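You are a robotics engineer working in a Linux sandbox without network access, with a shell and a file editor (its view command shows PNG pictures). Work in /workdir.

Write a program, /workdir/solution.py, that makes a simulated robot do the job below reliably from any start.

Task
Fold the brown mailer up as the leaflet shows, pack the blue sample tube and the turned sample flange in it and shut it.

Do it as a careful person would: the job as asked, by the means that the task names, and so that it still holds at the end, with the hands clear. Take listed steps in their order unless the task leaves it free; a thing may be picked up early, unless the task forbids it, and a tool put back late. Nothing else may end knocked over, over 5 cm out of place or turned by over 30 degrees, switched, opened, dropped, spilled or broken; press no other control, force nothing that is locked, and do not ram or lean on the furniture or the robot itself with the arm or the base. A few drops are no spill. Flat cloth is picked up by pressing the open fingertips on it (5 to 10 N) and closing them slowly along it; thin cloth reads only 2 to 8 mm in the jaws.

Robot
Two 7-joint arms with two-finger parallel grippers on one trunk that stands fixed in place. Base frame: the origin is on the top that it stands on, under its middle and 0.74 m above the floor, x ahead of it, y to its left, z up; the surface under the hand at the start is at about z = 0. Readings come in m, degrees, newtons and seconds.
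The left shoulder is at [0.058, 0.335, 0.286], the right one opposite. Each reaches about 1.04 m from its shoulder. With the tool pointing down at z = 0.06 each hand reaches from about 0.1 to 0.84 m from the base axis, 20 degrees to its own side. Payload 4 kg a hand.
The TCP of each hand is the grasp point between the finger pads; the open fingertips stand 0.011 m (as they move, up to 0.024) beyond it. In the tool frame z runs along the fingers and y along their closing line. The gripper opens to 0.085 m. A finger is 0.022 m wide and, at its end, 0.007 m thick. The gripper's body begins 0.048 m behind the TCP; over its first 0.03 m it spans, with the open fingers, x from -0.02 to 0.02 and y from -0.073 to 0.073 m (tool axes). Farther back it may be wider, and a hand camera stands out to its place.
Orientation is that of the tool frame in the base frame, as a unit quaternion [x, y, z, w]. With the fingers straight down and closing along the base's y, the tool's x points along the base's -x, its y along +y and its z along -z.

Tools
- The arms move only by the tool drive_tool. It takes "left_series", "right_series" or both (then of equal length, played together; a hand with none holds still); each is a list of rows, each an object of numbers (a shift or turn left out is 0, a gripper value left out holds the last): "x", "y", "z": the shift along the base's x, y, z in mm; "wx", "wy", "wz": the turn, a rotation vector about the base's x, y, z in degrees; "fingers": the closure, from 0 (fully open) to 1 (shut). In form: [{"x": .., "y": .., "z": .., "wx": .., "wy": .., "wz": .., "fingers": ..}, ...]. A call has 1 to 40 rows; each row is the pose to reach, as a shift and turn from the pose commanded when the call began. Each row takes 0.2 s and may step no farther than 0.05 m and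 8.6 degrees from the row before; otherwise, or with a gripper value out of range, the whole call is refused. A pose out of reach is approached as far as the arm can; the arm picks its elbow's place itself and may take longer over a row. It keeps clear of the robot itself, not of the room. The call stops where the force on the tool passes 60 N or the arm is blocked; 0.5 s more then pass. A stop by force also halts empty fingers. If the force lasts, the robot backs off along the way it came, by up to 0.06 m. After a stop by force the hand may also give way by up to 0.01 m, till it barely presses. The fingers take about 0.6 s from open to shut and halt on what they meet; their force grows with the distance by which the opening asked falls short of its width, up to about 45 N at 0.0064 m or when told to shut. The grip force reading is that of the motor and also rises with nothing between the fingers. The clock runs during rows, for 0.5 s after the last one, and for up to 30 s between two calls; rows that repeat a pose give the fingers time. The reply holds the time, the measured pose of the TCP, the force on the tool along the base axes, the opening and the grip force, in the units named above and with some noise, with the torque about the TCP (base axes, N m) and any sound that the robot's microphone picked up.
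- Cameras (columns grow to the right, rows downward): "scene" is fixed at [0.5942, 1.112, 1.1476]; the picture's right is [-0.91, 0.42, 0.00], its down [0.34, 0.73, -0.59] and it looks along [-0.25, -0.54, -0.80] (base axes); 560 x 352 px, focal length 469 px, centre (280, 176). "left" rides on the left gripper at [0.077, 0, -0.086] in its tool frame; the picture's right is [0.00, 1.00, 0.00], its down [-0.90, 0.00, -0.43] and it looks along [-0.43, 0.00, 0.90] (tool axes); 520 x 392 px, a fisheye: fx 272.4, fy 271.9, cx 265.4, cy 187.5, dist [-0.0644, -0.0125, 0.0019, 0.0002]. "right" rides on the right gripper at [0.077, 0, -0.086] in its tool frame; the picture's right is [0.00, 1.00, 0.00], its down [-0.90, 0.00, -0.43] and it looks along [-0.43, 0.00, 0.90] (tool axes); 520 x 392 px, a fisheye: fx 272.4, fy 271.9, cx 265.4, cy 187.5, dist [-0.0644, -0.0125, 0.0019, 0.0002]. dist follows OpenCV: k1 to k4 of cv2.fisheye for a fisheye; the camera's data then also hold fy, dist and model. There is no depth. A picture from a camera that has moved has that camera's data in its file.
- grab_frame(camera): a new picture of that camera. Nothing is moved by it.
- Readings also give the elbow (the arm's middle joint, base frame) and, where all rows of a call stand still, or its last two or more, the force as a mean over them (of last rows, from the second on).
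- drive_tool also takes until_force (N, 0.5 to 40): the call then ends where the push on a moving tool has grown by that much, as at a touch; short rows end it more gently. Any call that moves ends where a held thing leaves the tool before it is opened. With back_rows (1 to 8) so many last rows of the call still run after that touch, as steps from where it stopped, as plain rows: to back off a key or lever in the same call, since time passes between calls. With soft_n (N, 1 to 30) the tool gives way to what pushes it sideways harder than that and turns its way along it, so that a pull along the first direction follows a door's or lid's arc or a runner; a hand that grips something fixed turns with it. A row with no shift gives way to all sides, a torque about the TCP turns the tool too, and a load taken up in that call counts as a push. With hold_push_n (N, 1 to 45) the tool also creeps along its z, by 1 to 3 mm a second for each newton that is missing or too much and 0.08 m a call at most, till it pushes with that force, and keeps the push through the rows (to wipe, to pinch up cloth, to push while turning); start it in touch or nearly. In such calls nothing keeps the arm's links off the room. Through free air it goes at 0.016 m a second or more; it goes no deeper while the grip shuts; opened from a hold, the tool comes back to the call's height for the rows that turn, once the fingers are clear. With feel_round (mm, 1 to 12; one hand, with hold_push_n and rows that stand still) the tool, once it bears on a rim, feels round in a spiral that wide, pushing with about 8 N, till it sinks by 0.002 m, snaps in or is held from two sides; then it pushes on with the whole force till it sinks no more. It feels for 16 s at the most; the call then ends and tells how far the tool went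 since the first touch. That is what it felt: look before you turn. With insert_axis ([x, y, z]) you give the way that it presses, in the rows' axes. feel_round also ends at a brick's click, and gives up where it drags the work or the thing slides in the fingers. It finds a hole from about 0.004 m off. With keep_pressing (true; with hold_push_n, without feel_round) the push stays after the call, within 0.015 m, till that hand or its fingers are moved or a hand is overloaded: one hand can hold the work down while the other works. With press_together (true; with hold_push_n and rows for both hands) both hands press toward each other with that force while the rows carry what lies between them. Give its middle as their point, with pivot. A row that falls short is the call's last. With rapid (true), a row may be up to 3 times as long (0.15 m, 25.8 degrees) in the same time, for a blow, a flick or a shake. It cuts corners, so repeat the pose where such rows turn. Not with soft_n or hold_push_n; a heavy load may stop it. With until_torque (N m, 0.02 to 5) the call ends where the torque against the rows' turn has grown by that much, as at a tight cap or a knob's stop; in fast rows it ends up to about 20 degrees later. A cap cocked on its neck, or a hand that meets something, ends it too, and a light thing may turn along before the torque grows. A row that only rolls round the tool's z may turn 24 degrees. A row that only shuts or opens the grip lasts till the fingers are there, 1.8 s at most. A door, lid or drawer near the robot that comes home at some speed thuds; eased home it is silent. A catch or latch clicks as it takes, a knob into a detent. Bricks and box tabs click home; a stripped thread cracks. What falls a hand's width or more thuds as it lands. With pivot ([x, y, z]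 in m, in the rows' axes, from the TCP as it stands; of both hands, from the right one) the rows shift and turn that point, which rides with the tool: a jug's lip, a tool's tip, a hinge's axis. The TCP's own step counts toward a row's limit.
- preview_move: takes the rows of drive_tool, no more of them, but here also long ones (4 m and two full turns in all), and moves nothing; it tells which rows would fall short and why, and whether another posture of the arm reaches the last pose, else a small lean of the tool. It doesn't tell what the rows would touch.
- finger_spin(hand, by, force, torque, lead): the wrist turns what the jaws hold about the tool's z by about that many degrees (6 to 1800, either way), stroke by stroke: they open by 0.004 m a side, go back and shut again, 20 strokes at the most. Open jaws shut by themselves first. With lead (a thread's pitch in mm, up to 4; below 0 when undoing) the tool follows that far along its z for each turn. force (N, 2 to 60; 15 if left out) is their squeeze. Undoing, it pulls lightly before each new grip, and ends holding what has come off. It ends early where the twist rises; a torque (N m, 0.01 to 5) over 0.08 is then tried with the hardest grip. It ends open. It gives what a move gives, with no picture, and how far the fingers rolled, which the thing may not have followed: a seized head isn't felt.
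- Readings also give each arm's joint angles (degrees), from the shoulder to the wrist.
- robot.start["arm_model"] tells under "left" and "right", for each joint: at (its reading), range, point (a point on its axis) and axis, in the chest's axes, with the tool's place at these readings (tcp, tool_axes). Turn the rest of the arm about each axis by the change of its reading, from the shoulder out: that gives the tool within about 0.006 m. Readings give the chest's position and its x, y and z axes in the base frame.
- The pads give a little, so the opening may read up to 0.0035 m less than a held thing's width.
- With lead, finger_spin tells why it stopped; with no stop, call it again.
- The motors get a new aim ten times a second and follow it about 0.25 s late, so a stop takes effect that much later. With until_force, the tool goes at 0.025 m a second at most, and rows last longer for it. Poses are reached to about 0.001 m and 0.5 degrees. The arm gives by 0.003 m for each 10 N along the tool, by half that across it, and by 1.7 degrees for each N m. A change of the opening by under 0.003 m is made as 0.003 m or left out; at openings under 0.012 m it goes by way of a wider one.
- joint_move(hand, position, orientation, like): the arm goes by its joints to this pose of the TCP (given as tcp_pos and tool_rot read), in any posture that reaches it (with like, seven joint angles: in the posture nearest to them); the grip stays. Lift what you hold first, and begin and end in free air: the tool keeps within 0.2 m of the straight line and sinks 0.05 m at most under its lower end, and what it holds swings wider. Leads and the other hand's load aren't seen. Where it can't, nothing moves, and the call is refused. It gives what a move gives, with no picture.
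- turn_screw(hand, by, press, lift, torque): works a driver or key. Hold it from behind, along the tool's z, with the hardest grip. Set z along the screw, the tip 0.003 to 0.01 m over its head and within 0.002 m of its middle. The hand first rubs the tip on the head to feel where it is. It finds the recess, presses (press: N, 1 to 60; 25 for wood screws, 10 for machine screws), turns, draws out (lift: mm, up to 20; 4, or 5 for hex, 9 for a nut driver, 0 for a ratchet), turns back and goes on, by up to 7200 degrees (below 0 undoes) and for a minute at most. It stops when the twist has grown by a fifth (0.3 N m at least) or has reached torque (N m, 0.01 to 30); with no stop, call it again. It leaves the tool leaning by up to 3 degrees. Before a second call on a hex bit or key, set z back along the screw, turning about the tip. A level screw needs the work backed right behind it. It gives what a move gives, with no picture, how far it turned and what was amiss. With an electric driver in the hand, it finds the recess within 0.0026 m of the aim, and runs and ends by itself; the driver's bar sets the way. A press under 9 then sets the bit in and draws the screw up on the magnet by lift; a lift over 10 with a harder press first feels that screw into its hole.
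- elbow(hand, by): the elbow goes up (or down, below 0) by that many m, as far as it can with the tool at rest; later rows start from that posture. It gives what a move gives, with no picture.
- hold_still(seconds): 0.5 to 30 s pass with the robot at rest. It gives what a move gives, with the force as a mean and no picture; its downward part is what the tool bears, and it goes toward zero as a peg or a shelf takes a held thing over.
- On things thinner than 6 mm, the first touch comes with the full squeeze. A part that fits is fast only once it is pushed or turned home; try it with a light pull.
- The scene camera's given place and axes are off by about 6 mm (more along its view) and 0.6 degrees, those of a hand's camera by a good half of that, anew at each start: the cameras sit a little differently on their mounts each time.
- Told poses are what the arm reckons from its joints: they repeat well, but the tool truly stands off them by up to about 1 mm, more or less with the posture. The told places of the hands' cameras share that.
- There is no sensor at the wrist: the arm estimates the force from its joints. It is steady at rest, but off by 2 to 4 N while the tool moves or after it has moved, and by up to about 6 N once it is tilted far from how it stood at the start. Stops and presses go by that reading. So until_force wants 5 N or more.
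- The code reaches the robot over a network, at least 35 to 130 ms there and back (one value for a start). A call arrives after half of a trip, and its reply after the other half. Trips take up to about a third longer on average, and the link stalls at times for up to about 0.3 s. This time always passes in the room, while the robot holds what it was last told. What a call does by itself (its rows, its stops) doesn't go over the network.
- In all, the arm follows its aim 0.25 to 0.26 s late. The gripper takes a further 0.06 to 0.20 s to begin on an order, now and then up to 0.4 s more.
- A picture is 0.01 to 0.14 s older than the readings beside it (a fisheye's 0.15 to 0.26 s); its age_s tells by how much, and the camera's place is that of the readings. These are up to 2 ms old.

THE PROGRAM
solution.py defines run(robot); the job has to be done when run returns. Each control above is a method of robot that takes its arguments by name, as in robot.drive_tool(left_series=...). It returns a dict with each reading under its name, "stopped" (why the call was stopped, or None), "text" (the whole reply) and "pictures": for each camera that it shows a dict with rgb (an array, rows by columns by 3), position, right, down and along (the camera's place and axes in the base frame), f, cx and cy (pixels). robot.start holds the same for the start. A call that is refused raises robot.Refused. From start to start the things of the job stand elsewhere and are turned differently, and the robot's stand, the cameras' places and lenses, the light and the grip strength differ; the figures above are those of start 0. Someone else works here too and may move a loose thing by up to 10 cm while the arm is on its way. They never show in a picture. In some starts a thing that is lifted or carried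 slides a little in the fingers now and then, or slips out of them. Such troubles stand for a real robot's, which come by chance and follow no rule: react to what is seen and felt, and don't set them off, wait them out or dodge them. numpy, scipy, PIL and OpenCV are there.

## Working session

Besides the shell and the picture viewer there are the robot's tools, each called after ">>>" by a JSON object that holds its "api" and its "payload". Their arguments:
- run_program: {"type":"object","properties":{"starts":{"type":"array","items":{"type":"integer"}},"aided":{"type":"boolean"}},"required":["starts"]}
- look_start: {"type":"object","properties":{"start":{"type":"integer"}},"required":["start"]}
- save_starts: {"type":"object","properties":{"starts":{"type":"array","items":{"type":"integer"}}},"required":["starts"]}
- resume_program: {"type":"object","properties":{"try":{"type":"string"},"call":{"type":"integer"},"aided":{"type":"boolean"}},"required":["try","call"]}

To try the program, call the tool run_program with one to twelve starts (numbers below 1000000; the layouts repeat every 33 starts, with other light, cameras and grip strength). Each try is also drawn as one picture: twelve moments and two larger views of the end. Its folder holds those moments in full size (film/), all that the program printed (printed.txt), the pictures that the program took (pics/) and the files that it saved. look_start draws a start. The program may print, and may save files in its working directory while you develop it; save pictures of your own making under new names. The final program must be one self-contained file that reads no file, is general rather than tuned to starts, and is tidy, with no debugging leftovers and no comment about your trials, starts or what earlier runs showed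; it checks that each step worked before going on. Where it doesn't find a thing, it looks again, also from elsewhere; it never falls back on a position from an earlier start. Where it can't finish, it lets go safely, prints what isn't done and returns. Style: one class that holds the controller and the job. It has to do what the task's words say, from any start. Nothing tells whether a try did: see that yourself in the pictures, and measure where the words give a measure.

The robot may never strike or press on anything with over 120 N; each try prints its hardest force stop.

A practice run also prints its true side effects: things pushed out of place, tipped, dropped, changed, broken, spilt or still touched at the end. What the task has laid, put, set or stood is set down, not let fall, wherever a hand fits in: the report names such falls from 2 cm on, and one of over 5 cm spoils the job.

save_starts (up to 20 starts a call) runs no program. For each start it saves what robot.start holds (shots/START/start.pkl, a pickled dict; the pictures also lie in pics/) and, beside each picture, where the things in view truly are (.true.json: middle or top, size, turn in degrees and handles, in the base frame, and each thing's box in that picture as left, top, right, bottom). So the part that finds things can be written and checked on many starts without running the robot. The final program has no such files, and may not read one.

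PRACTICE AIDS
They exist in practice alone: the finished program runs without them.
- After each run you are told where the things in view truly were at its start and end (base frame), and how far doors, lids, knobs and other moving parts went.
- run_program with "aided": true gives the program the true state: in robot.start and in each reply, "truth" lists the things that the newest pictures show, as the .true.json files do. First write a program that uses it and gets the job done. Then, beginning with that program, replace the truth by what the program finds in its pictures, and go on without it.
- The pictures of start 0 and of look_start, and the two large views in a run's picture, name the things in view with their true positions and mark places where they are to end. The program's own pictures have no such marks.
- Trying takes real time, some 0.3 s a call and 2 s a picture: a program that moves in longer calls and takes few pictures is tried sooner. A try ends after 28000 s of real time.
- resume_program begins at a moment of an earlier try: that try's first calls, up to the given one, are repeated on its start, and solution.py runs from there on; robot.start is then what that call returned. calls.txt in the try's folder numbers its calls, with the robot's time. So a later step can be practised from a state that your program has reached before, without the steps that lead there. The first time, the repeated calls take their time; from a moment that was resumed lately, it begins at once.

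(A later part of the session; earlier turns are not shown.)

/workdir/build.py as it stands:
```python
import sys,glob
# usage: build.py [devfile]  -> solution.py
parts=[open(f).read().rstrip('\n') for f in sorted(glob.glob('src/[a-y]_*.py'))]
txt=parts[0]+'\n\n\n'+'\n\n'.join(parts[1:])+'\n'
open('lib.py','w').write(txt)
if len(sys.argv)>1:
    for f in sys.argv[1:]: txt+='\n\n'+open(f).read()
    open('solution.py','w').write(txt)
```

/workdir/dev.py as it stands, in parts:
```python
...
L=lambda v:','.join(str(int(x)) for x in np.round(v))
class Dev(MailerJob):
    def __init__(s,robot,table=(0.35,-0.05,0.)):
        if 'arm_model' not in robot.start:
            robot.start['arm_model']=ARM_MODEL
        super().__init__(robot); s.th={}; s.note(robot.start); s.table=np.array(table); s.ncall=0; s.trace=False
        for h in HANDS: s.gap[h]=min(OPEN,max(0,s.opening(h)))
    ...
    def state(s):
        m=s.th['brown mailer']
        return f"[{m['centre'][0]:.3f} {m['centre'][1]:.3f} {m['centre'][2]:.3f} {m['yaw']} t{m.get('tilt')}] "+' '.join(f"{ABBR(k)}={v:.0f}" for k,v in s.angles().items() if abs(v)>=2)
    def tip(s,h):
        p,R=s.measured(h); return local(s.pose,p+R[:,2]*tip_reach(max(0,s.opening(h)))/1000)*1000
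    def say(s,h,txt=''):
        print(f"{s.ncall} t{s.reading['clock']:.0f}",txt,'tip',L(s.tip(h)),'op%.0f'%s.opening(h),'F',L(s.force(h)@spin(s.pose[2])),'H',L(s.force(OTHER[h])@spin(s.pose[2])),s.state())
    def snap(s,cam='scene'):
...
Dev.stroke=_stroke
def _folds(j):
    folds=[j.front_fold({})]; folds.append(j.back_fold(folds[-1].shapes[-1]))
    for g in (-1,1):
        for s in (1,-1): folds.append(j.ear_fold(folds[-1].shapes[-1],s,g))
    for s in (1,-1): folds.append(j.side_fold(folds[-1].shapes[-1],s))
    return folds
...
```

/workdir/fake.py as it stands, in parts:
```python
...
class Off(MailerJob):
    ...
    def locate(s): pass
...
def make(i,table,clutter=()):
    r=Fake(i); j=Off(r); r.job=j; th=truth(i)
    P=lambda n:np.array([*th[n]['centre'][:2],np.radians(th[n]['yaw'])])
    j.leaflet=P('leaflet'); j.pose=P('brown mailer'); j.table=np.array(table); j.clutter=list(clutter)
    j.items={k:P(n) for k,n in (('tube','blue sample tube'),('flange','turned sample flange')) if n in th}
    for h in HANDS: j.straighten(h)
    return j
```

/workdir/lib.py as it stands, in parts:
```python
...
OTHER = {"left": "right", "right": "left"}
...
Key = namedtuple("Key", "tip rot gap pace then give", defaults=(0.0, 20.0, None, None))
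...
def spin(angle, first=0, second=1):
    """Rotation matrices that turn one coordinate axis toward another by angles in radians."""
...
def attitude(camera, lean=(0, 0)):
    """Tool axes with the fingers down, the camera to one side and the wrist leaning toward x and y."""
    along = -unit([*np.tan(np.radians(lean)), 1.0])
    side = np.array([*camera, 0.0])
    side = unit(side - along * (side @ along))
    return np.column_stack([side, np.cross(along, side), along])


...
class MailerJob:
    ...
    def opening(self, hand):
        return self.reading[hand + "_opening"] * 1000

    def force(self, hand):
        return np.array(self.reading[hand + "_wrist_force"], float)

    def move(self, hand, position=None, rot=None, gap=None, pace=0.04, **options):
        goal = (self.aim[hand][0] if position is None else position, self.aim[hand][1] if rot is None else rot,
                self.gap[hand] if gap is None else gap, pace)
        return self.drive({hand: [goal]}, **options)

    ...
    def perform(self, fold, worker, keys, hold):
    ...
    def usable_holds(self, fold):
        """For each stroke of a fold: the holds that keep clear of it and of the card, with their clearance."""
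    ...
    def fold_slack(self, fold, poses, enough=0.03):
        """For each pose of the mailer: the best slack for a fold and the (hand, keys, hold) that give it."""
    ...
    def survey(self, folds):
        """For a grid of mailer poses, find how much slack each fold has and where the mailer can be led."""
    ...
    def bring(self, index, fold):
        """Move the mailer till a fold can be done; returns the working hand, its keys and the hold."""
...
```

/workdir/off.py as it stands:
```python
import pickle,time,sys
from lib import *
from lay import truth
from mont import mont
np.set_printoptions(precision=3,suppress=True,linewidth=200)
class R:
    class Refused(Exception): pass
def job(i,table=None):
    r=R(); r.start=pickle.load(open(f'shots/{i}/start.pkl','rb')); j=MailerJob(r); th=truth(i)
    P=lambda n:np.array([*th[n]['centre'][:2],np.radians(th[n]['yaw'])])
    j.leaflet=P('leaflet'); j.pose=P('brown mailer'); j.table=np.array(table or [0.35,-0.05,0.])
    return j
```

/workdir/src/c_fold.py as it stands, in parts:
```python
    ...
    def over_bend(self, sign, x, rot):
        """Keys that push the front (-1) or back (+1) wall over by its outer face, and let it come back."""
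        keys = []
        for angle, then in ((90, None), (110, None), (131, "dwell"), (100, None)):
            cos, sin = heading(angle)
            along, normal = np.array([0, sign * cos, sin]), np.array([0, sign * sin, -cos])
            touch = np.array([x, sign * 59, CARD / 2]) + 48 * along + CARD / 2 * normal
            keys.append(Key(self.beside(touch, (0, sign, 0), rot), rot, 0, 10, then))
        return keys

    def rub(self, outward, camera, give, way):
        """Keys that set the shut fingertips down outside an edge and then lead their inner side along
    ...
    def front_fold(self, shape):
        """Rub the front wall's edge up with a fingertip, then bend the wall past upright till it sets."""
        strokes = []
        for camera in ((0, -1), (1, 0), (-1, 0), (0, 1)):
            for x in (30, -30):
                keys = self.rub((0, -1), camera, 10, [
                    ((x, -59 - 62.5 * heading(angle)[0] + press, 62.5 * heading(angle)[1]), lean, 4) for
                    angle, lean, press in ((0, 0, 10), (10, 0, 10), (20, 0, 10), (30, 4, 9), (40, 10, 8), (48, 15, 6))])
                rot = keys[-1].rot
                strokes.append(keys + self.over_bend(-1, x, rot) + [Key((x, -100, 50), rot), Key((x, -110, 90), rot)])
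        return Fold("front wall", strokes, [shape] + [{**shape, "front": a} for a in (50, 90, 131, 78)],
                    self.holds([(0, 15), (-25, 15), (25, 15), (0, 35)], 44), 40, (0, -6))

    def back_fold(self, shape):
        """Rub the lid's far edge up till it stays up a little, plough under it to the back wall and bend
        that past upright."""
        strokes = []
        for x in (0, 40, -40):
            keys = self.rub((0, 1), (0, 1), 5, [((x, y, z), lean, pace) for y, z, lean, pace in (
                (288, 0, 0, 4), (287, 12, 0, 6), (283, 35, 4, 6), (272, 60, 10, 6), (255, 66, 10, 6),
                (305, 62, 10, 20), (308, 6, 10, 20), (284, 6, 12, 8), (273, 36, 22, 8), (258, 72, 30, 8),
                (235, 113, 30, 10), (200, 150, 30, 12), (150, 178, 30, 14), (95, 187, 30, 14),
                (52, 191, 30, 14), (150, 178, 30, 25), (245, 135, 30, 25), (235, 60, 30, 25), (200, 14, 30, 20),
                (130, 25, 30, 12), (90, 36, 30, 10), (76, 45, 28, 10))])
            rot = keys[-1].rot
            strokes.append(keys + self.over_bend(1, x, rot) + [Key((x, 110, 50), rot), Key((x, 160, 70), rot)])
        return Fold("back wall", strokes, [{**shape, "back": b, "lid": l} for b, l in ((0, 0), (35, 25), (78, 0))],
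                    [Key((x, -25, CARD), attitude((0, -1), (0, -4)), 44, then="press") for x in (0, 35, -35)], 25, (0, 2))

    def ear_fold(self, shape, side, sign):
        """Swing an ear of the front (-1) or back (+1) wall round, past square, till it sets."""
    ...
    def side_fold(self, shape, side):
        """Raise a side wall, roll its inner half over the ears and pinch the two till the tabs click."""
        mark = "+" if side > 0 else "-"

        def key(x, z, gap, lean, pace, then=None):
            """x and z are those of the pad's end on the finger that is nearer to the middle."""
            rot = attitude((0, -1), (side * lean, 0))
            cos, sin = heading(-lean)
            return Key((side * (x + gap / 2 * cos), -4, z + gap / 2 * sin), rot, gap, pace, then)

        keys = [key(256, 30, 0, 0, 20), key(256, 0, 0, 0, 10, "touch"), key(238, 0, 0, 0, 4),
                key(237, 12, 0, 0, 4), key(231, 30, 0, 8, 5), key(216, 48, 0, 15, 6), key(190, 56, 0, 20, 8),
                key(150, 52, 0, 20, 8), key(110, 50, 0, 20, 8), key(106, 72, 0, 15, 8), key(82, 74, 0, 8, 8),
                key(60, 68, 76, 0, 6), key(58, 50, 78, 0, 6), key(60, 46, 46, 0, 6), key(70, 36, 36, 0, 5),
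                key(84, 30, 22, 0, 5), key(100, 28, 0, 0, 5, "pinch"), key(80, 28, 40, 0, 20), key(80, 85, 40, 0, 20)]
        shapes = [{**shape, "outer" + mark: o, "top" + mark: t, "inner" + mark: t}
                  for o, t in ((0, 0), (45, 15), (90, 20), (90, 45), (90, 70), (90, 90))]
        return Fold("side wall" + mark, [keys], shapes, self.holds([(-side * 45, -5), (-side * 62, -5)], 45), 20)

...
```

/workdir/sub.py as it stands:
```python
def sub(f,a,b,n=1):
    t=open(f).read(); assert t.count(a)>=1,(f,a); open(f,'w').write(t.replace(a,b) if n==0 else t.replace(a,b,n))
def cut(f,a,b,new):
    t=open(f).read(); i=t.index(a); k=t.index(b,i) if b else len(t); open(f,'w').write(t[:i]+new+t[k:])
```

>>> {"api": "resume_program", "payload": {"try": "022_start20", "call": 65, "aided": true}}

```text
start 20: the program ran to its end; ended at 272 s after 49 calls; force stops 0; side effects: mailer flap is still touched; picture: runs/025_start20/film.png
truly, at the start (base frame, m): brown mailer middle [0.242, -0.069, 0.002], turned -166.0 degrees; blue sample tube middle [0.227, 0.211, 0.01], turned -104.0 degrees; brown mailer inside top [0.243, -0.073, 0.003], turned -166.0 degrees; turned sample flange middle [0.01, -0.205, 0.009], turned 124.0 degrees; brown mailer left front ear middle [0.342, 0.048, 0.002], turned to -0.0 degrees (shut 90.0, open 0.0); leaflet middle [0.579, -0.062, 0.133], turned -87.0 degrees; brown mailer left inner wall middle [0.439, -0.019, 0.002], turned to 0.0 degrees (shut 90.0, open 0.0); brown mailer left wall top middle [0.406, -0.027, 0.002], turned to 0.0 degrees (shut 90.0, open 0.0); brown mailer left outer wall middle [0.372, -0.036, 0.002], turned to -0.0 degrees (shut 90.0, open 0.0); brown mailer left lid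 wing middle [0.398, -0.215, 0.002], turned to 0.0 degrees (shut 90.0, open 0.0); brown mailer lid middle [0.286, -0.243, 0.002], turned to -0.0 degrees (shut 90.0, open 0.0); brown mailer tuck flap middle [0.307, -0.326, 0.002], turned to -0.0 degrees (shut 90.0, open 0.0); brown mailer front wall middle [0.219, 0.018, 0.002], turned to 0.0 degrees (shut 90.0, open 0.0); brown mailer left back ear middle [0.386, -0.125, 0.002], turned to 0.0 degrees (shut 90.0, open 0.0); brown mailer back wall middle [0.264, -0.157, 0.002], turned to -0.0 degrees (shut 90.0, open 0.0); brown mailer right lid wing middle [0.174, -0.272, 0.002], turned to 0.0 degrees (shut 90.0, open 0.0)
truly, at the end (base frame, m): brown mailer middle [0.351, -0.322, 0.002], turned 161.0 degrees; blue sample tube middle [0.227, 0.211, 0.01], turned -104.0 degrees; brown mailer inside top [0.35, -0.326, 0.003], turned 161.0 degrees; turned sample flange middle [0.051, -0.65, 0.009], turned 79.0 degrees; brown mailer lid middle [0.312, -0.432, 0.107], turned to -10.1 degrees (shut 90.0, open 0.0); brown mailer front wall middle [0.374, -0.258, 0.031], turned to 73.2 degrees (shut 90.0, open 0.0); brown mailer left lid wing middle [0.421, -0.471, 0.107], turned to 0.1 degrees (shut 90.0, open 0.0); brown mailer tuck flap middle [0.298, -0.473, 0.18], turned to 11.9 degrees (shut 90.0, open 0.0); brown mailer back wall middle [0.327, -0.39, 0.03], turned to 66.0 degrees (shut 90.0, open 0.0); brown mailer left back ear middle [0.446, -0.431, 0.029], turned to 0.2 degrees (shut 90.0, open 0.0); brown mailer right front ear middle [0.255, -0.216, 0.03], turned to 0.0 degrees (shut 90.0, open 0.0); brown mailer right lid wing middle [0.203, -0.394, 0.107], turned to 0.1 degrees (shut 90.0, open 0.0); brown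 mailer right outer wall middle [0.224, -0.277, 0.002], turned to 0.1 degrees (shut 90.0, open 0.0); brown mailer left outer wall middle [0.478, -0.367, 0.002], turned to 0.0 degrees (shut 90.0, open 0.0); brown mailer right back ear middle [0.208, -0.347, 0.029], turned to 0.2 degrees (shut 90.0, open 0.0); brown mailer right wall top middle [0.191, -0.266, 0.002], turned to -0.0 degrees (shut 90.0, open 0.0)
truly, parts that move: brown mailer left front ear turns from 90 (shut) to 0 (open) degrees: -0 at the start, -0 to -0 on the way, 0 at the end; brown mailer left inner wall turns from 90 (shut) to 0 (open) degrees: 0 at the start, 0 to 0 on the way, 0 at the end; brown mailer left wall top turns from 90 (shut) to 0 (open) degrees: 0 at the start, 0 to 0 on the way, -0 at the end; brown mailer left outer wall turns from 90 (shut) to 0 (open) degrees: -0 at the start, -0 to 0.1 on the way, 0 at the end; brown mailer left lid wing turns from 90 (shut) to 0 (open) degrees: 0 at the start, 0 to 0.1 on the way, 0.1 at the end; brown mailer lid turns from 90 (shut) to 0 (open) degrees: -0 at the start, -28.4 to 17.5 on the way, -10.1 at the end; brown mailer tuck flap turns from 90 (shut) to 0 (open) degrees: -0 at the start, -0 to 27.7 on the way, 11.9 at the end; brown mailer front wall turns from 90 (shut) to 0 (open) degrees: 0 at the start, 0 to 73.3 on the way, 73.2 at the end
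p -41,287,33 op0 F -1,6,1 H 6,-7,23 [0.351 -0.322 0.002 160.0 t0] f=73 lid=8 tuck=28
27 t238 k12[-40,268,66] tip -41,268,66 op0 F -1,3,0 H 6,-7,23 [0.351 -0.322 0.002 160.0 t0] f=73 b=9 lid=11 tuck=24
28 t239 k13[-40,245,107] tip -41,245,107 op0 F -2,3,-2 H 6,-7,23 [0.351 -0.322 0.002 160.0 t0] f=73 b=18 lid=16 tuck=24
29 t241 k14[-40,210,144] tip -40,210,145 op0 F -2,5,-1 H 6,-7,23 [0.351 -0.322 0.002 160.0 t0] f=73 b=30 lid=18 tuck=24
30 t242 k15[-40,160,172] tip -40,160,172 op0 F -1,4,2 H 6,-7,23 [0.351 -0.322 0.002 160.0 t0] f=73 b=48 lid=17 tuck=22
31 t244 k16[-40,105,181] tip -41,105,181 op0 F -1,4,0 H 6,-7,23 [0.351 -0.322 0.002 160.0 t0] f=73 b=67 lid=15 tuck=19
32 t245 k17[-40,62,185] tip -41,62,185 op0 F 0,4,1 H 6,-7,23 [0.351 -0.322 0.002 160.0 t0] f=73 b=81 lid=15 tuck=18
33 t247 k18[-40,160,172] tip -41,159,172 op0 F 0,2,0 H 6,-6,23 [0.351 -0.322 0.002 160.0 t0] f=73 b=55 lid=9 tuck=17
34 t249 k19[-40,255,129] tip -40,255,128 op0 F -1,1,1 H 6,-7,22 [0.351 -0.322 0.002 160.0 t0] f=73 b=33 lid=5 tuck=16
35 t251 k20[-40,245,54] tip -40,246,54 op0 F -2,2,0 H 6,-6,23 [0.351 -0.322 0.002 160.0 t0] f=73 b=33 lid=5 tuck=16
36 t252 k21[-40,210,8] tip -41,210,7 op0 F -1,2,1 H 6,-6,23 [0.351 -0.322 0.002 160.0 t0] f=73 b=34 lid=5 tuck=16
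37 t254 k22[-40,140,19] tip -40,140,19 op0 F -2,4,0 H 6,-6,23 [0.351 -0.322 0.002 160.0 t0] f=73 b=53 lid=7 tuck=16
38 t255 k23[-40,100,30] tip -41,100,30 op0 F -3,5,-1 H 6,-6,22 [0.351 -0.322 0.002 160.0 t0] f=73 b=66 lid=9 tuck=16
39 t256 k24[-40,86,39] tip -41,86,39 op0 F 0,3,-1 H 6,-6,23 [0.351 -0.322 0.002 160.0 t0] f=73 b=73 lid=10 tuck=16
40 t257 k25[-40,70,44] tip -41,73,43 op0 F 0,7,-2 H 6,-6,23 [0.351 -0.322 0.002 160.0 t0] f=73 b=86 lid=6 tuck=16
41 t258 k26[-40,54,41] tip -41,58,42 op0 F 1,11,1 H 6,-6,22 [0.351 -0.322 0.002 160.0 t0] f=73 b=103 tuck=12
42 t259 k27[-40,38,33] tip -41,45,36 op0 F 2,14,10 H 6,-7,23 [0.351 -0.322 0.002 160.0 t0] f=73 b=121 lid=-27 tuck=11
44 t266 k28[-40,62,43] tip -41,63,43 op0 F -1,3,0 H 6,-6,22 [0.351 -0.323 0.002 161.0 t0] f=73 b=98 lid=-12 tuck=11
45 t267 k29[-40,110,49] tip -41,110,49 op0 F -1,1,0 H 6,-6,22 [0.351 -0.323 0.002 161.0 t0] f=73 b=78 lid=-10 tuck=11
46 t268 k30[-40,160,69] tip -41,160,69 op0 F -1,1,-1 H 6,-6,22 [0.351 -0.323 0.002 161.0 t0] f=73 b=66 lid=-10 tuck=12
   !! 269.4 stopped in row 3 (left hand): the held thing left the tool; the commanded pose is now the measured one
49 locate: off [2. 0.] 1.0 [0.351 -0.322 0.002 161.0 t0] f=73 b=66 lid=-10 tuck=12
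```

```bash
cd /workdir && python - <<'E'
from sub import *
sub('src/c_fold.py','[Key((x, 110, 50), rot), Key((x, 160, 70), rot)]','[Key((x, 110, 50), rot), Key((x, 205, 60), rot)]')
sub('src/c_fold.py','''[{**shape, "back": b, "lid": l} for b, l in ((0, 0), (35, 25), (78, 0))]''','''[shape] + [{**shape, "back": back, "lid": lid, "tuck": 13}
                                                     for back, lid in ((30, 18), (80, 15), (68, -10))]''')
sub('src/c_fold.py','(50, 90, 131, 78)','(50, 90, 131, 74)')
sub('src/c_fold.py','(131, "dwell")','(134 + 3 * sign, "dwell")')
sub('dev.py','def _folds(j):','''def _go(j,ks,folds=None):
    folds=folds or j.folds()
    j.shape=folds[ks[0]].shapes[0]
    for k in ks:
        sl,ch=j.fold_slack(folds[k],j.pose[None])
        if sl[0]<0.006:
            if not hasattr(j,'stages'): j.survey(folds)
            w,keys,hold=j.bring(k,folds[k])
        else: w,keys,hold=ch[0]
        print(j.ncall,folds[k].name,w,'slack',sl,L(keys[0].tip),'hold',L(hold.tip),L(hold.rot[:,0]*100),L(hold.rot[:,2]*100))
        j.perform(folds[k],w,keys,hold); j.locate()
Dev.go=_go
def _folds(j):''')
E
cat > x.py <<'E'
def run(robot):
    j=Dev(robot); j.setup(); j.trace=True; j.items['flange']=np.array([0.051,-0.65,0]); j.items['tube']=np.array([0.227,0.211,np.radians(-104)])
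    j.move('right',j.aim['right'][0]+spin(j.pose[2])@[0,0.045,-0.01])
    j.go([2,3,4,5])
E
python build.py dev.py x.py; python - <<'E'
import sys; sys.path.insert(0,'/workdir')
from fake import *
j=make(20,(0.35,-0.05,0.)); folds=[j.front_fold({})]; folds.append(j.back_fold(folds[-1].shapes[-1]))
for g in (-1,1):
    for s in (1,-1): folds.append(j.ear_fold(folds[-1].shapes[-1],s,g))
for s in (1,-1): folds.append(j.side_fold(folds[-1].shapes[-1],s))
for f in folds: print(f.name,j.fold_slack(f,np.array([[0.35,-0.321,np.radians(160)]]))[0],[len(h) for h in j.usable_holds(f)])
E
```

```text
front wall [0.] [26, 26, 14, 14, 14, 14, 9, 9]
back wall [0.031] [3, 3, 3]
front ear+ [0.022] [74]
front ear- [0.] [56]
back ear+ [0.] [66]
back ear- [0.024] [58]
side wall+ [0.] [15]
side wall- [0.007] [5]
```

>>> {"api": "resume_program", "payload": {"try": "025_start20", "call": 114, "aided": true}}

```text
start 20: the program ran to its end; ended at 508 s after 112 calls; force stops 0; side effects: none; picture: runs/026_start20/film.png
truly, at the start (base frame, m): brown mailer middle [0.242, -0.069, 0.002], turned -166.0 degrees; blue sample tube middle [0.227, 0.211, 0.01], turned -104.0 degrees; brown mailer inside top [0.243, -0.073, 0.003], turned -166.0 degrees; turned sample flange middle [0.01, -0.205, 0.009], turned 124.0 degrees; brown mailer left front ear middle [0.342, 0.048, 0.002], turned to -0.0 degrees (shut 90.0, open 0.0); leaflet middle [0.579, -0.062, 0.133], turned -87.0 degrees; brown mailer left inner wall middle [0.439, -0.019, 0.002], turned to 0.0 degrees (shut 90.0, open 0.0); brown mailer left wall top middle [0.406, -0.027, 0.002], turned to 0.0 degrees (shut 90.0, open 0.0); brown mailer left outer wall middle [0.372, -0.036, 0.002],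 turned to -0.0 degrees (shut 90.0, open 0.0); brown mailer left lid wing middle [0.398, -0.215, 0.002], turned to 0.0 degrees (shut 90.0, open 0.0); brown mailer lid middle [0.286, -0.243, 0.002], turned to -0.0 degrees (shut 90.0, open 0.0); brown mailer tuck flap middle [0.307, -0.326, 0.002], turned to -0.0 degrees (shut 90.0, open 0.0); brown mailer front wall middle [0.219, 0.018, 0.002], turned to 0.0 degrees (shut 90.0, open 0.0); brown mailer left back ear middle [0.386, -0.125, 0.002], turned to 0.0 degrees (shut 90.0, open 0.0); brown mailer back wall middle [0.264, -0.157, 0.002], turned to -0.0 degrees (shut 90.0, open 0.0); brown mailer right lid wing middle [0.174, -0.272, 0.002], turned to 0.0 degrees (shut 90.0, open 0.0)
truly, at the end (base frame, m): brown mailer middle [0.35, -0.32, 0.002], turned 100.0 degrees; blue sample tube middle [0.227, 0.211, 0.01], turned -104.0 degrees; brown mailer inside top [0.346, -0.321, 0.003], turned 100.0 degrees; turned sample flange middle [0.051, -0.65, 0.009], turned 79.0 degrees; brown mailer left back ear middle [0.315, -0.433, 0.041], turned to 77.3 degrees (shut 90.0, open 0.0); brown mailer front wall middle [0.419, -0.308, 0.031], turned to 68.5 degrees (shut 90.0, open 0.0); brown mailer right front ear middle [0.378, -0.211, 0.039], turned to 82.8 degrees (shut 90.0, open 0.0); brown mailer right back ear middle [0.28, -0.225, 0.041], turned to 78.2 degrees (shut 90.0, open 0.0); brown mailer back wall middle [0.275, -0.333, 0.028], turned to 57.9 degrees (shut 90.0, open 0.0); brown mailer left front ear middle [0.412, -0.414, 0.039], turned to 82.8 degrees (shut 90.0, open 0.0); brown mailer left lid wing middle [0.238, -0.456, 0.097], turned to 0.1 degrees (shut 90.0, open 0.0); brown mailer left wall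 top middle [0.378, -0.487, 0.002], turned to -0.0 degrees (shut 90.0, open 0.0); brown mailer left outer wall middle [0.372, -0.453, 0.002], turned to 0.1 degrees (shut 90.0, open 0.0); brown mailer left inner wall middle [0.384, -0.521, 0.002], turned to 0.0 degrees (shut 90.0, open 0.0); brown mailer lid middle [0.22, -0.342, 0.097], turned to -11.3 degrees (shut 90.0, open 0.0); brown mailer right outer wall middle [0.327, -0.187, 0.002], turned to 0.1 degrees (shut 90.0, open 0.0)
truly, parts that move: brown mailer left front ear turns from 90 (shut) to 0 (open) degrees: -0 at the start, -0 to 144.7 on the way, 82.8 at the end; brown mailer left inner wall turns from 90 (shut) to 0 (open) degrees: 0 at the start, 0 to 0 on the way, 0 at the end; brown mailer left wall top turns from 90 (shut) to 0 (open) degrees: 0 at the start, 0 to 0 on the way, -0 at the end; brown mailer left outer wall turns from 90 (shut) to 0 (open) degrees: -0 at the start, -0 to 0.2 on the way, 0.1 at the end; brown mailer left lid wing turns from 90 (shut) to 0 (open) degrees: 0 at the start, 0 to 0.1 on the way, 0.1 at the end; brown mailer lid turns from 90 (shut) to 0 (open) degrees: -0 at the start, -28.4 to 17.5 on the way, -11.3 at the end; brown mailer tuck flap turns from 90 (shut) to 0 (open) degrees: -0 at the start, -0 to 27.7 on the way, 12 at the end; brown mailer front wall turns from 90 (shut) to 0 (open) degrees: 0 at the start, 0 to 85.8 on the way, 68.5 at the end
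2,1 H -1,1,12 [0.351 -0.325 0.002 102.0 t0] f=68 b=62 lid=-11 tuck=12 fe-=83 fe+=83 be+=82
82 t452 k6[91,31,41] tip 91,31,41 op0 F 3,3,2 H -1,1,12 [0.351 -0.325 0.002 102.0 t0] f=68 b=61 lid=-11 tuck=12 fe-=83 fe+=83 be+=108
83 t454 k7[71,42,36] tip 70,43,36 op0 F 2,2,2 H -2,1,12 [0.351 -0.325 0.002 102.0 t0] f=68 b=57 lid=-11 tuck=12 fe-=83 fe+=83 be+=137
85 t460 k8[98,30,41] tip 99,31,42 op0 F 1,1,2 H -1,1,12 [0.351 -0.325 0.002 102.0 t0] f=68 b=57 lid=-11 tuck=12 fe-=83 fe+=83 be+=98
86 t461 k9[128,37,39] tip 127,37,39 op0 F 1,1,2 H -2,1,11 [0.351 -0.325 0.002 102.0 t0] f=68 b=57 lid=-11 tuck=12 fe-=83 fe+=83 be+=78
87 t462 k10[143,37,99] tip 143,37,99 op0 F 1,2,1 H -2,1,11 [0.351 -0.325 0.002 102.0 t0] f=68 b=57 lid=-11 tuck=12 fe-=83 fe+=83 be+=78
88 locate: off [ 2. -5.] 2.0 [0.351 -0.325 0.002 102.0 t0] f=68 b=57 lid=-11 tuck=12 fe-=83 fe+=83 be+=78
88 back ear- right slack [0.025] -185,98,64 hold 35,-5,3 87,50,0 0,0,-100
101 t490 k1[-185,98,14] tip -185,99,14 op0 F -2,-1,1 H 3,2,10 [0.351 -0.325 0.002 102.0 t0] f=68 b=57 lid=-11 tuck=12 fe-=83 fe+=83 be+=78
102 t491 k2[-146,98,14] tip -149,98,15 op0 F -7,1,1 H 4,2,11 [0.350 -0.320 0.002 100.0 t0] f=68 b=57 lid=-11 tuck=12 fe-=83 fe+=83 be-=8 be+=78
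103 t492 k3[-150,67,26] tip -150,67,27 op0 F -2,1,-2 H 3,2,11 [0.350 -0.320 0.002 100.0 t0] f=68 b=64 lid=-11 tuck=12 fe-=83 fe+=83 be-=27 be+=78
104 t493 k4[-135,45,35] tip -135,45,36 op0 F -2,1,0 H 3,2,11 [0.350 -0.320 0.002 100.0 t0] f=68 b=64 lid=-11 tuck=12 fe-=83 fe+=83 be-=55 be+=78
105 t494 k5[-112,32,41] tip -113,33,41 op0 F -4,0,0 H 3,2,10 [0.350 -0.320 0.002 100.0 t0] f=68 b=64 lid=-11 tuck=12 fe-=83 fe+=83 be-=82 be+=78
106 t496 k6[-91,31,41] tip -91,31,41 op0 F -3,1,-1 H 3,2,11 [0.350 -0.320 0.002 100.0 t0] f=68 b=63 lid=-11 tuck=12 fe-=83 fe+=83 be-=108 be+=78
107 t497 k7[-71,42,36] tip -71,42,37 op0 F -2,0,-1 H 3,2,10 [0.350 -0.320 0.002 100.0 t0] f=68 b=58 lid=-11 tuck=12 fe-=83 fe+=83 be-=135 be+=78
109 t503 k8[-98,30,41] tip -99,31,42 op0 F 0,0,0 H 3,2,10 [0.350 -0.320 0.002 100.0 t0] f=68 b=58 lid=-11 tuck=12 fe-=83 fe+=83 be-=98 be+=78
110 t504 k9[-128,37,39] tip -129,37,39 op0 F 1,-1,0 H 3,2,10 [0.350 -0.320 0.002 100.0 t0] f=68 b=58 lid=-11 tuck=12 fe-=83 fe+=83 be-=77 be+=78
111 t506 k10[-143,37,99] tip -143,38,99 op0 F -1,0,0 H 3,2,10 [0.350 -0.320 0.002 100.0 t0] f=68 b=58 lid=-11 tuck=12 fe-=83 fe+=83 be-=77 be+=78
112 locate: off [-1.  5.] -2.0 [0.350 -0.320 0.002 100.0 t0] f=68 b=58 lid=-11 tuck=12 fe-=83 fe+=83 be-=77 be+=78
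```

```bash
cd /workdir && head -48 runs/026_start20/printed.txt | cut -c1-175 | sed 's/\[0\.3[0-9. t-]*\]//; s/lid=-1[01] tuck=12//'
```

```text
1 front ear+ left slack [0.021] 185,-89,70 hold -35,-5,3 45,-77,46 22,-40,-89
19 t318 k1[185,-89,20] tip 185,-89,20 op0 F 2,-1,0 H -1,1,9  f=73 b=64 
20 t319 k2[146,-89,20] tip 146,-90,20 op0 F 3,-1,0 H -1,1,9  f=73 b=64 
21 t321 k3[147,-60,28] tip 147,-60,29 op0 F 3,-3,0 H -1,1,9  f=85 b=63  fe+=22
22 t322 k4[133,-40,34] tip 133,-41,34 op0 F 3,-1,1 H -1,1,9  f=83 b=63  fe+=54
23 t323 k5[112,-28,38] tip 112,-28,38 op0 F 3,0,0 H -1,1,9  f=82 b=63  fe+=90
24 t324 k6[93,-26,38] tip 92,-26,39 op0 F 2,0,1 H -1,1,9  f=77 b=63  fe+=118
25 t326 k7[72,-36,35] tip 71,-36,35 op0 F 2,2,1 H -1,1,9  f=71 b=63  fe+=145
27 t331 k8[100,-25,38] tip 99,-26,39 op0 F 2,0,-1 H -1,1,9  f=68 b=63  fe+=107
28 t333 k9[128,-33,36] tip 128,-34,37 op0 F 3,-1,-1 H -1,1,9  f=68 b=63  fe+=83
29 t334 k10[143,-33,96] tip 143,-33,96 op0 F 3,0,-1 H -1,1,9  f=68 b=63  fe+=83
30 locate: off [0. 0.] 0.0  f=68 b=63  fe+=83
30 locate: off [0. 0.] 0.0  f=68 b=63  fe+=83
30 t335 lead [array([ 0.35 , -0.32 ,  1.745])]
41 locate: off [0. 1.] 0.0  f=74 b=58  fe+=83
41 front ear- right slack [0.] -185,-89,70 hold 35,-5,3 0,-97,26 0,-26,-97
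53 t401 k1[-185,-89,20] tip -186,-89,20 op0 F -1,0,1 H 3,2,10  f=73 b=58  fe+=83
54 t402 k2[-146,-89,20] tip -147,-88,20 op0 F -2,0,0 H 3,2,10  f=73 b=58  fe+=83
55 t403 k3[-147,-60,28] tip -148,-59,28 op0 F 0,-1,0 H 3,3,10  f=86 b=58  fe-=22 fe+=83
56 t404 k4[-133,-40,34] tip -134,-40,34 op0 F -1,-2,1 H 3,2,10  f=84 b=58  fe-=54 fe+=83
57 t405 k5[-112,-28,38] tip -113,-27,38 op0 F -3,-1,0 H 3,2,10  f=82 b=58  fe-=91 fe+=83
58 t406 k6[-93,-26,38] tip -94,-25,38 op0 F -2,0,0 H 3,2,10  f=77 b=58  fe-=119 fe+=83
59 t408 k7[-72,-36,35] tip -72,-35,36 op0 F -2,1,0 H 3,2,10  f=70 b=58  fe-=145 fe+=83
61 t413 k8[-100,-25,38] tip -100,-24,39 op0 F 0,1,1 H 3,2,9  f=69 b=58  fe-=108 fe+=83
62 t414 k9[-128,-33,36] tip -128,-32,36 op0 F 1,1,1 H 3,2,10  f=68 b=58  fe-=83 fe+=83
63 t416 k10[-143,-33,96] tip -144,-33,96 op0 F 0,0,1 H 3,2,10  f=68 b=58  fe-=83 fe+=83
64 locate: off [-1. -1.] 0.0  f=68 b=58  fe-=83 fe+=83
64 back ear+ left slack [0.026] 185,98,64 hold -35,-5,3 -48,-84,-26 13,22,-97
77 t446 k1[185,98,14] tip 185,98,14 op0 F 1,2,0 H 0,2,10  f=68 b=58  fe-=83 fe+=83
78 t447 k2[146,98,14] tip 149,99,13 op0 F 9,2,3 H -1,1,12  f=68 b=59  fe-=83 fe+=83 be+=5
79 t449 k3[150,67,26] tip 150,67,26 op0 F 2,2,0 H -2,1,12  f=68 b=64  fe-=83 fe+=83 be+=25
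80 t450 k4[135,45,35] tip 135,45,35 op0 F 2,3,1 H -2,1,12  f=68 b=63  fe-=83 fe+=83 be+=54
81 t451 k5[112,32,41] tip 112,32,40 op0 F 2,2,1 H -1,1,12  f=68 b=62  fe-=83 fe+=83 be+=82
82 t452 k6[91,31,41] tip 91,31,41 op0 F 3,3,2 H -1,1,12  f=68 b=61  fe-=83 fe+=83 be+=108
83 t454 k7[71,42,36] tip 70,43,36 op0 F 2,2,2 H -2,1,12  f=68 b=57  fe-=83 fe+=83 be+=137
85 t460 k8[98,30,41] tip 99,31,42 op0 F 1,1,2 H -1,1,12  f=68 b=57  fe-=83 fe+=83 be+=98
86 t461 k9[128,37,39] tip 127,37,39 op0 F 1,1,2 H -2,1,11  f=68 b=57  fe-=83 fe+=83 be+=78
87 t462 k10[143,37,99] tip 143,37,99 op0 F 1,2,1 H -2,1,11  f=68 b=57  fe-=83 fe+=83 be+=78
88 locate: off [ 2. -5.] 2.0  f=68 b=57  fe-=83 fe+=83 be+=78
88 back ear- right slack [0.025] -185,98,64 hold 35,-5,3 87,50,0 0,0,-100
101 t490 k1[-185,98,14] tip -185,99,14 op0 F -2,-1,1 H 3,2,10  f=68 b=57  fe-=83 fe+=83 be+=78
102 t491 k2[-146,98,14] tip -149,98,15 op0 F -7,1,1 H 4,2,11  f=68 b=57  fe-=83 fe+=83 be-=8 be+=78
103 t492 k3[-150,67,26] tip -150,67,27 op0 F -2,1,-2 H 3,2,11  f=68 b=64  fe-=83 fe+=83 be-=27 be+=78
104 t493 k4[-135,45,35] tip -135,45,36 op0 F -2,1,0 H 3,2,11  f=68 b=64  fe-=83 fe+=83 be-=55 be+=78
105 t494 k5[-112,32,41] tip -113,33,41 op0 F -4,0,0 H 3,2,10  f=68 b=64  fe-=83 fe+=83 be-=82 be+=78
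106 t496 k6[-91,31,41] tip -91,31,41 op0 F -3,1,-1 H 3,2,11  f=68 b=63  fe-=83 fe+=83 be-=108 be+=78
107 t497 k7[-71,42,36] tip -71,42,37 op0 F -2,0,-1 H 3,2,10  f=68 b=58  fe-=83 fe+=83 be-=135 be+=78
109 t503 k8[-98,30,41] tip -99,31,42 op0 F 0,0,0 H 3,2,10  f=68 b=58  fe-=83 fe+=83 be-=98 be+=78
```

View /workdir/runs/026_start20/film.png

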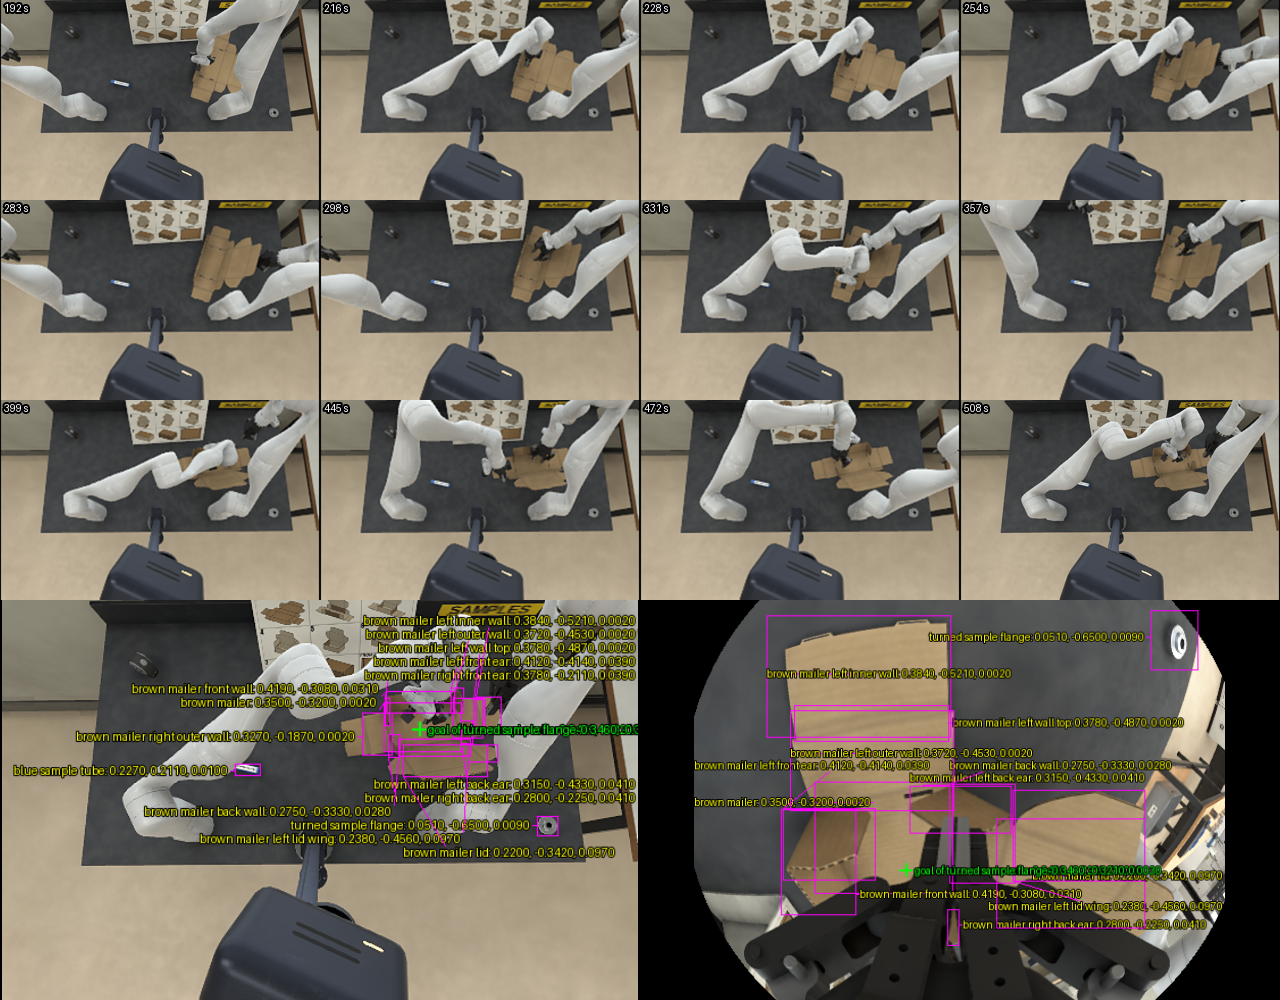

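```bash
cd /workdir && cat > x.py <<'E'
def run(robot):
    j=Dev(robot); j.setup(); j.trace=True; j.items['flange']=np.array([0.051,-0.65,0]); j.items['tube']=np.array([0.227,0.211,np.radians(-104)])
    j.go([6])
E
python build.py dev.py x.py; tail -1 runs/026_start20/calls.txt; python - <<'E'
import sys; sys.path.insert(0,'/workdir')
from fake import *
j=make(20,(0.35,-0.05,0.)); folds=[j.front_fold({})]; folds.append(j.back_fold(folds[-1].shapes[-1]))
for g in (-1,1):
    for s in (1,-1): folds.append(j.ear_fold(folds[-1].shapes[-1],s,g))
for s in (1,-1): folds.append(j.side_fold(folds[-1].shapes[-1],s))
for f in folds: print(f.name,j.fold_slack(f,np.array([[0.35,-0.32,np.radians(100)]]))[0],[len(h) for h in j.usable_holds(f)])
E
```

```text
226 507.6 s drive_tool
front wall [0.013] [26, 26, 14, 14, 14, 14, 9, 9]
back wall [0.] [3, 3, 3]
front ear+ [0.034] [74]
front ear- [0.029] [56]
back ear+ [0.026] [66]
back ear- [0.025] [58]
side wall+ [0.02] [15]
side wall- [0.02] [5]
```

>>> {"api": "resume_program", "payload": {"try": "026_start20", "call": 226, "aided": true}}

```text
start 20: the program ran to its end; ended at 554 s after 28 calls; force stops 0; side effects: none; picture: runs/027_start20/film.png
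truly, at the start (base frame, m): brown mailer middle [0.242, -0.069, 0.002], turned -166.0 degrees; blue sample tube middle [0.227, 0.211, 0.01], turned -104.0 degrees; brown mailer inside top [0.243, -0.073, 0.003], turned -166.0 degrees; turned sample flange middle [0.01, -0.205, 0.009], turned 124.0 degrees; brown mailer left front ear middle [0.342, 0.048, 0.002], turned to -0.0 degrees (shut 90.0, open 0.0); leaflet middle [0.579, -0.062, 0.133], turned -87.0 degrees; brown mailer left inner wall middle [0.439, -0.019, 0.002], turned to 0.0 degrees (shut 90.0, open 0.0); brown mailer left wall top middle [0.406, -0.027, 0.002], turned to 0.0 degrees (shut 90.0, open 0.0); brown mailer left outer wall middle [0.372, -0.036, 0.002], turned to -0.0 degrees (shut 90.0, open 0.0); brown mailer left lid wing middle [0.398, -0.215, 0.002], turned to 0.0 degrees (shut 90.0, open 0.0); brown mailer lid middle [0.286, -0.243, 0.002], turned to -0.0 degrees (shut 90.0, open 0.0); brown mailer tuck flap middle [0.307, -0.326, 0.002], turned to -0.0 degrees (shut 90.0, open 0.0); brown mailer front wall middle [0.219, 0.018, 0.002], turned to 0.0 degrees (shut 90.0, open 0.0); brown mailer left back ear middle [0.386, -0.125, 0.002], turned to 0.0 degrees (shut 90.0, open 0.0); brown mailer back wall middle [0.264, -0.157, 0.002], turned to -0.0 degrees (shut 90.0, open 0.0); brown mailer right lid wing middle [0.174, -0.272, 0.002], turned to 0.0 degrees (shut 90.0, open 0.0)
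truly, at the end (base frame, m): brown mailer middle [0.35, -0.32, 0.002], turned 99.0 degrees; blue sample tube middle [0.227, 0.211, 0.01], turned -104.0 degrees; brown mailer inside top [0.346, -0.321, 0.003], turned 99.0 degrees; turned sample flange middle [0.051, -0.65, 0.009], turned 79.0 degrees; brown mailer right front ear middle [0.376, -0.205, 0.037], turned to 68.9 degrees (shut 90.0, open 0.0); brown mailer right back ear middle [0.281, -0.225, 0.041], turned to 78.2 degrees (shut 90.0, open 0.0); brown mailer left front ear middle [0.409, -0.415, 0.038], turned to 82.8 degrees (shut 90.0, open 0.0); brown mailer left back ear middle [0.315, -0.433, 0.041], turned to 77.3 degrees (shut 90.0, open 0.0); brown mailer front wall middle [0.417, -0.309, 0.032], turned to 73.6 degrees (shut 90.0, open 0.0); brown mailer right outer wall middle [0.329, -0.187, 0.002], turned to 0.0 degrees (shut 90.0, open 0.0); brown mailer right inner wall middle [0.32, -0.135, 0.03], turned to 57.4 degrees (shut 90.0, open 0.0); brown mailer back wall middle [0.276, -0.332, 0.028], turned to 57.8 degrees (shut 90.0, open 0.0); brown mailer right wall top middle [0.323, -0.153, 0.002], turned to 5.0 degrees (shut 90.0, open 0.0); brown mailer left outer wall middle [0.372, -0.453, 0.002], turned to 0.1 degrees (shut 90.0, open 0.0); brown mailer right lid wing middle [0.201, -0.228, 0.097], turned to 0.1 degrees (shut 90.0, open 0.0); brown mailer lid middle [0.22, -0.342, 0.097], turned to -11.3 degrees (shut 90.0, open 0.0)
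truly, parts that move: brown mailer left front ear turns from 90 (shut) to 0 (open) degrees: -0 at the start, -0 to 144.7 on the way, 82.8 at the end; brown mailer left inner wall turns from 90 (shut) to 0 (open) degrees: 0 at the start, 0 to 0 on the way, 0 at the end; brown mailer left wall top turns from 90 (shut) to 0 (open) degrees: 0 at the start, -0.1 to 0 on the way, -0.1 at the end; brown mailer left outer wall turns from 90 (shut) to 0 (open) degrees: -0 at the start, -0 to 0.2 on the way, 0.1 at the end; brown mailer left lid wing turns from 90 (shut) to 0 (open) degrees: 0 at the start, 0 to 0.1 on the way, 0.1 at the end; brown mailer lid turns from 90 (shut) to 0 (open) degrees: -0 at the start, -11.3 to -0 on the way, -11.3 at the end; brown mailer tuck flap turns from 90 (shut) to 0 (open) degrees: -0 at the start, -0 to 12 on the way, 12 at the end; brown mailer front wall turns from 90 (shut) to 0 (open) degrees: 0 at the start, 0 to 85.8 on the way, 73.6 at the end
 -2,1,18 [0.350 -0.320 0.002 100.0 t0] f=68 b=58 lid=-11 tuck=12 fe-=83 fe+=83 be-=77 be+=78 o+=3 t+=10 i+=10
13 t533 k5[216,-4,48] tip 218,-4,47 op0 F 5,1,1 H -2,1,18 [0.350 -0.320 0.002 100.0 t0] f=68 b=58 lid=-11 tuck=12 fe-=83 fe+=83 be-=77 be+=78 t+=18 i+=30
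14 t535 k6[190,-4,56] tip 190,-4,56 op0 F 2,1,1 H -2,1,18 [0.350 -0.320 0.002 100.0 t0] f=68 b=58 lid=-11 tuck=12 fe-=83 fe+=83 be-=77 be+=78 t+=18 i+=61
15 t537 k7[150,-4,52] tip 150,-3,51 op0 F 3,2,1 H -2,1,18 [0.350 -0.320 0.002 100.0 t0] f=68 b=58 lid=-11 tuck=12 fe-=83 fe+=83 be-=77 be+=78 o+=3 t+=16 i+=103
16 t538 k8[110,-4,50] tip 110,-3,50 op0 F 1,2,-1 H -2,1,18 [0.350 -0.320 0.002 100.0 t0] f=68 b=58 lid=-11 tuck=12 fe-=83 fe+=83 be-=77 be+=78 t+=5 i+=58
17 t540 k9[106,-4,72] tip 106,-3,71 op0 F 2,2,0 H -2,1,18 [0.350 -0.320 0.002 100.0 t0] f=68 b=58 lid=-11 tuck=12 fe-=83 fe+=83 be-=77 be+=78 t+=5 i+=58
18 t541 k10[82,-4,74] tip 81,-3,74 op0 F 1,2,1 H -2,1,18 [0.350 -0.320 0.002 100.0 t0] f=68 b=58 lid=-11 tuck=12 fe-=83 fe+=83 be-=77 be+=78 t+=5 i+=58
19 t543 k11[98,-4,68] tip 97,-4,67 op76 F 0,1,-1 H -2,1,18 [0.350 -0.320 0.002 100.0 t0] f=68 b=58 lid=-11 tuck=12 fe-=83 fe+=83 be-=77 be+=78 t+=5 i+=58
20 t544 k12[97,-4,50] tip 97,-4,50 op79 F 1,0,0 H -2,1,18 [0.350 -0.320 0.002 100.0 t0] f=68 b=58 lid=-11 tuck=12 fe-=83 fe+=83 be-=77 be+=78 t+=5 i+=58
21 t546 k13[83,-4,46] tip 83,-4,45 op46 F 2,2,0 H -2,1,18 [0.350 -0.320 0.002 100.0 t0] f=68 b=58 lid=-11 tuck=12 fe-=83 fe+=83 be-=77 be+=78 t+=5 i+=58
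22 t547 k14[88,-4,36] tip 87,-3,36 op36 F 0,1,0 H -2,1,18 [0.350 -0.320 0.002 100.0 t0] f=69 b=58 lid=-11 tuck=12 fe-=83 fe+=82 be-=77 be+=78 t+=5 i+=58
23 t548 k15[95,-4,30] tip 94,-1,31 op22 F 2,5,4 H -2,1,18 [0.350 -0.320 0.002 100.0 t0] f=75 b=58 lid=-11 tuck=12 fe-=83 fe+=82 be-=77 be+=78 t+=5 i+=58
24 t549 k16[100,-4,28] tip 98,0,29 op0 F 0,6,4 H -2,1,18 [0.350 -0.320 0.002 99.0 t0] f=77 b=58 lid=-11 tuck=12 fe-=83 fe+=90 be-=77 be+=78 t+=5 i+=57
25 t550 k17[100,-4,28] tip 99,-4,27 op40 F 0,1,-2 H -2,1,18 [0.351 -0.320 0.002 99.0 t0] f=74 b=58 lid=-11 tuck=12 fe-=83 fe+=69 be-=77 be+=78 t+=5 i+=57
26 t551 k18[100,-4,85] tip 100,-4,84 op40 F 0,1,0 H -2,1,18 [0.351 -0.320 0.002 99.0 t0] f=74 b=58 lid=-11 tuck=12 fe-=83 fe+=69 be-=77 be+=78 t+=5 i+=57
   !! 552.4 stopped in row 3 (right hand): the held thing left the tool; the commanded pose is now the measured one
28 locate: off [0. 0.] -1.0 [0.350 -0.320 0.002 99.0 t0] f=74 b=58 lid=-11 tuck=12 fe-=83 fe+=69 be-=77 be+=78 t+=5 i+=57
```

```bash
cd /workdir && python - <<'E'
from sub import *
cut('src/c_fold.py','        def key(x, z, gap, lean, pace, then=None):','        shapes = [{**shape, "outer"','''        rot = attitude((0, -1))

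        def key(x, z, gap, pace, then=None):
            """x and z are those of the pad's end on the finger that is nearer to the middle."""
            return Key((side * (x + gap / 2), -2, z), rot, gap, pace, then)

        keys = self.rub((side, 0), (0, -1), 5, [((side * x, -2, z), lean, pace) for x, z, lean, pace in (
            (230, 0, 0, 4), (229, 12, 0, 5), (224, 30, 4, 6), (213, 46, 10, 6), (199, 54, 10, 6),
            (245, 50, 10, 20), (248, 4, 10, 20), (226, 5, 12, 8), (215, 24, 22, 6), (203, 48, 30, 6), (183, 74, 30, 8),
            (162, 90, 30, 8), (137, 103, 28, 8), (109, 108, 24, 8), (80, 104, 18, 8), (62, 87, 8, 8), (54, 68, 0, 6))])
        keys += [key(60, 68, 76, 6), key(58, 50, 78, 6), key(60, 46, 46, 6), key(70, 36, 36, 5),
                 key(84, 30, 22, 5), key(100, 28, 0, 5, "pinch"), key(80, 28, 40, 20), key(80, 85, 40, 20)]
''')
sub('src/c_fold.py','''rot = attitude((0, -1))

        def key(x, z, gap, pace''','''rot = attitude((0, -1))

        def key(x, z, gap, pace''')
E
python build.py dev.py x.py; python - <<'E'
import sys; sys.path.insert(0,'/workdir')
from fake import *
j=make(20,(0.35,-0.05,0.)); folds=[j.front_fold({})]; folds.append(j.back_fold(folds[-1].shapes[-1]))
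for g in (-1,1):
    for s in (1,-1): folds.append(j.ear_fold(folds[-1].shapes[-1],s,g))
for s in (1,-1): folds.append(j.side_fold(folds[-1].shapes[-1],s))
for f in folds[-2:]: print(f.name,j.fold_slack(f,np.array([[0.35,-0.32,np.radians(100)]]))[0],[len(h) for h in j.usable_holds(f)])
E
```

```text
side wall+ [0.] [10]
side wall- [0.019] [5]
```

```bash
cd /workdir && sed -i 's/j.go(\[6\])/j.go([7])/' x.py && python - <<'E'
from sub import *
sub('dev.py','''        print(f"{s.ncall} t{s.reading['clock']:.0f}",txt,'tip',L(s.tip(h)),'op%.0f'%s.opening(h),'F',L(s.force(h)@spin(s.pose[2])),'H',L(s.force(OTHER[h])@spin(s.pose[2])),s.state())''','''        now=s.state().split(); new=[w for w in now if w not in s.said]; s.said=now
        print(f"{s.ncall}",txt,L(s.tip(h)),'op%.0f'%s.opening(h),'F',L(s.force(h)@spin(s.pose[2])),'H%.0f'%s.force(OTHER[h])[2],' '.join(new))''')
sub('dev.py','s.trace=False','s.trace=False; s.said=[]')
sub('dev.py',"if abs(v)>=2)","if abs(v)>=2 or k[:3] in('out','top','inn') and s.trace)")
E
python build.py dev.py x.py
```

```text
(no output)
```

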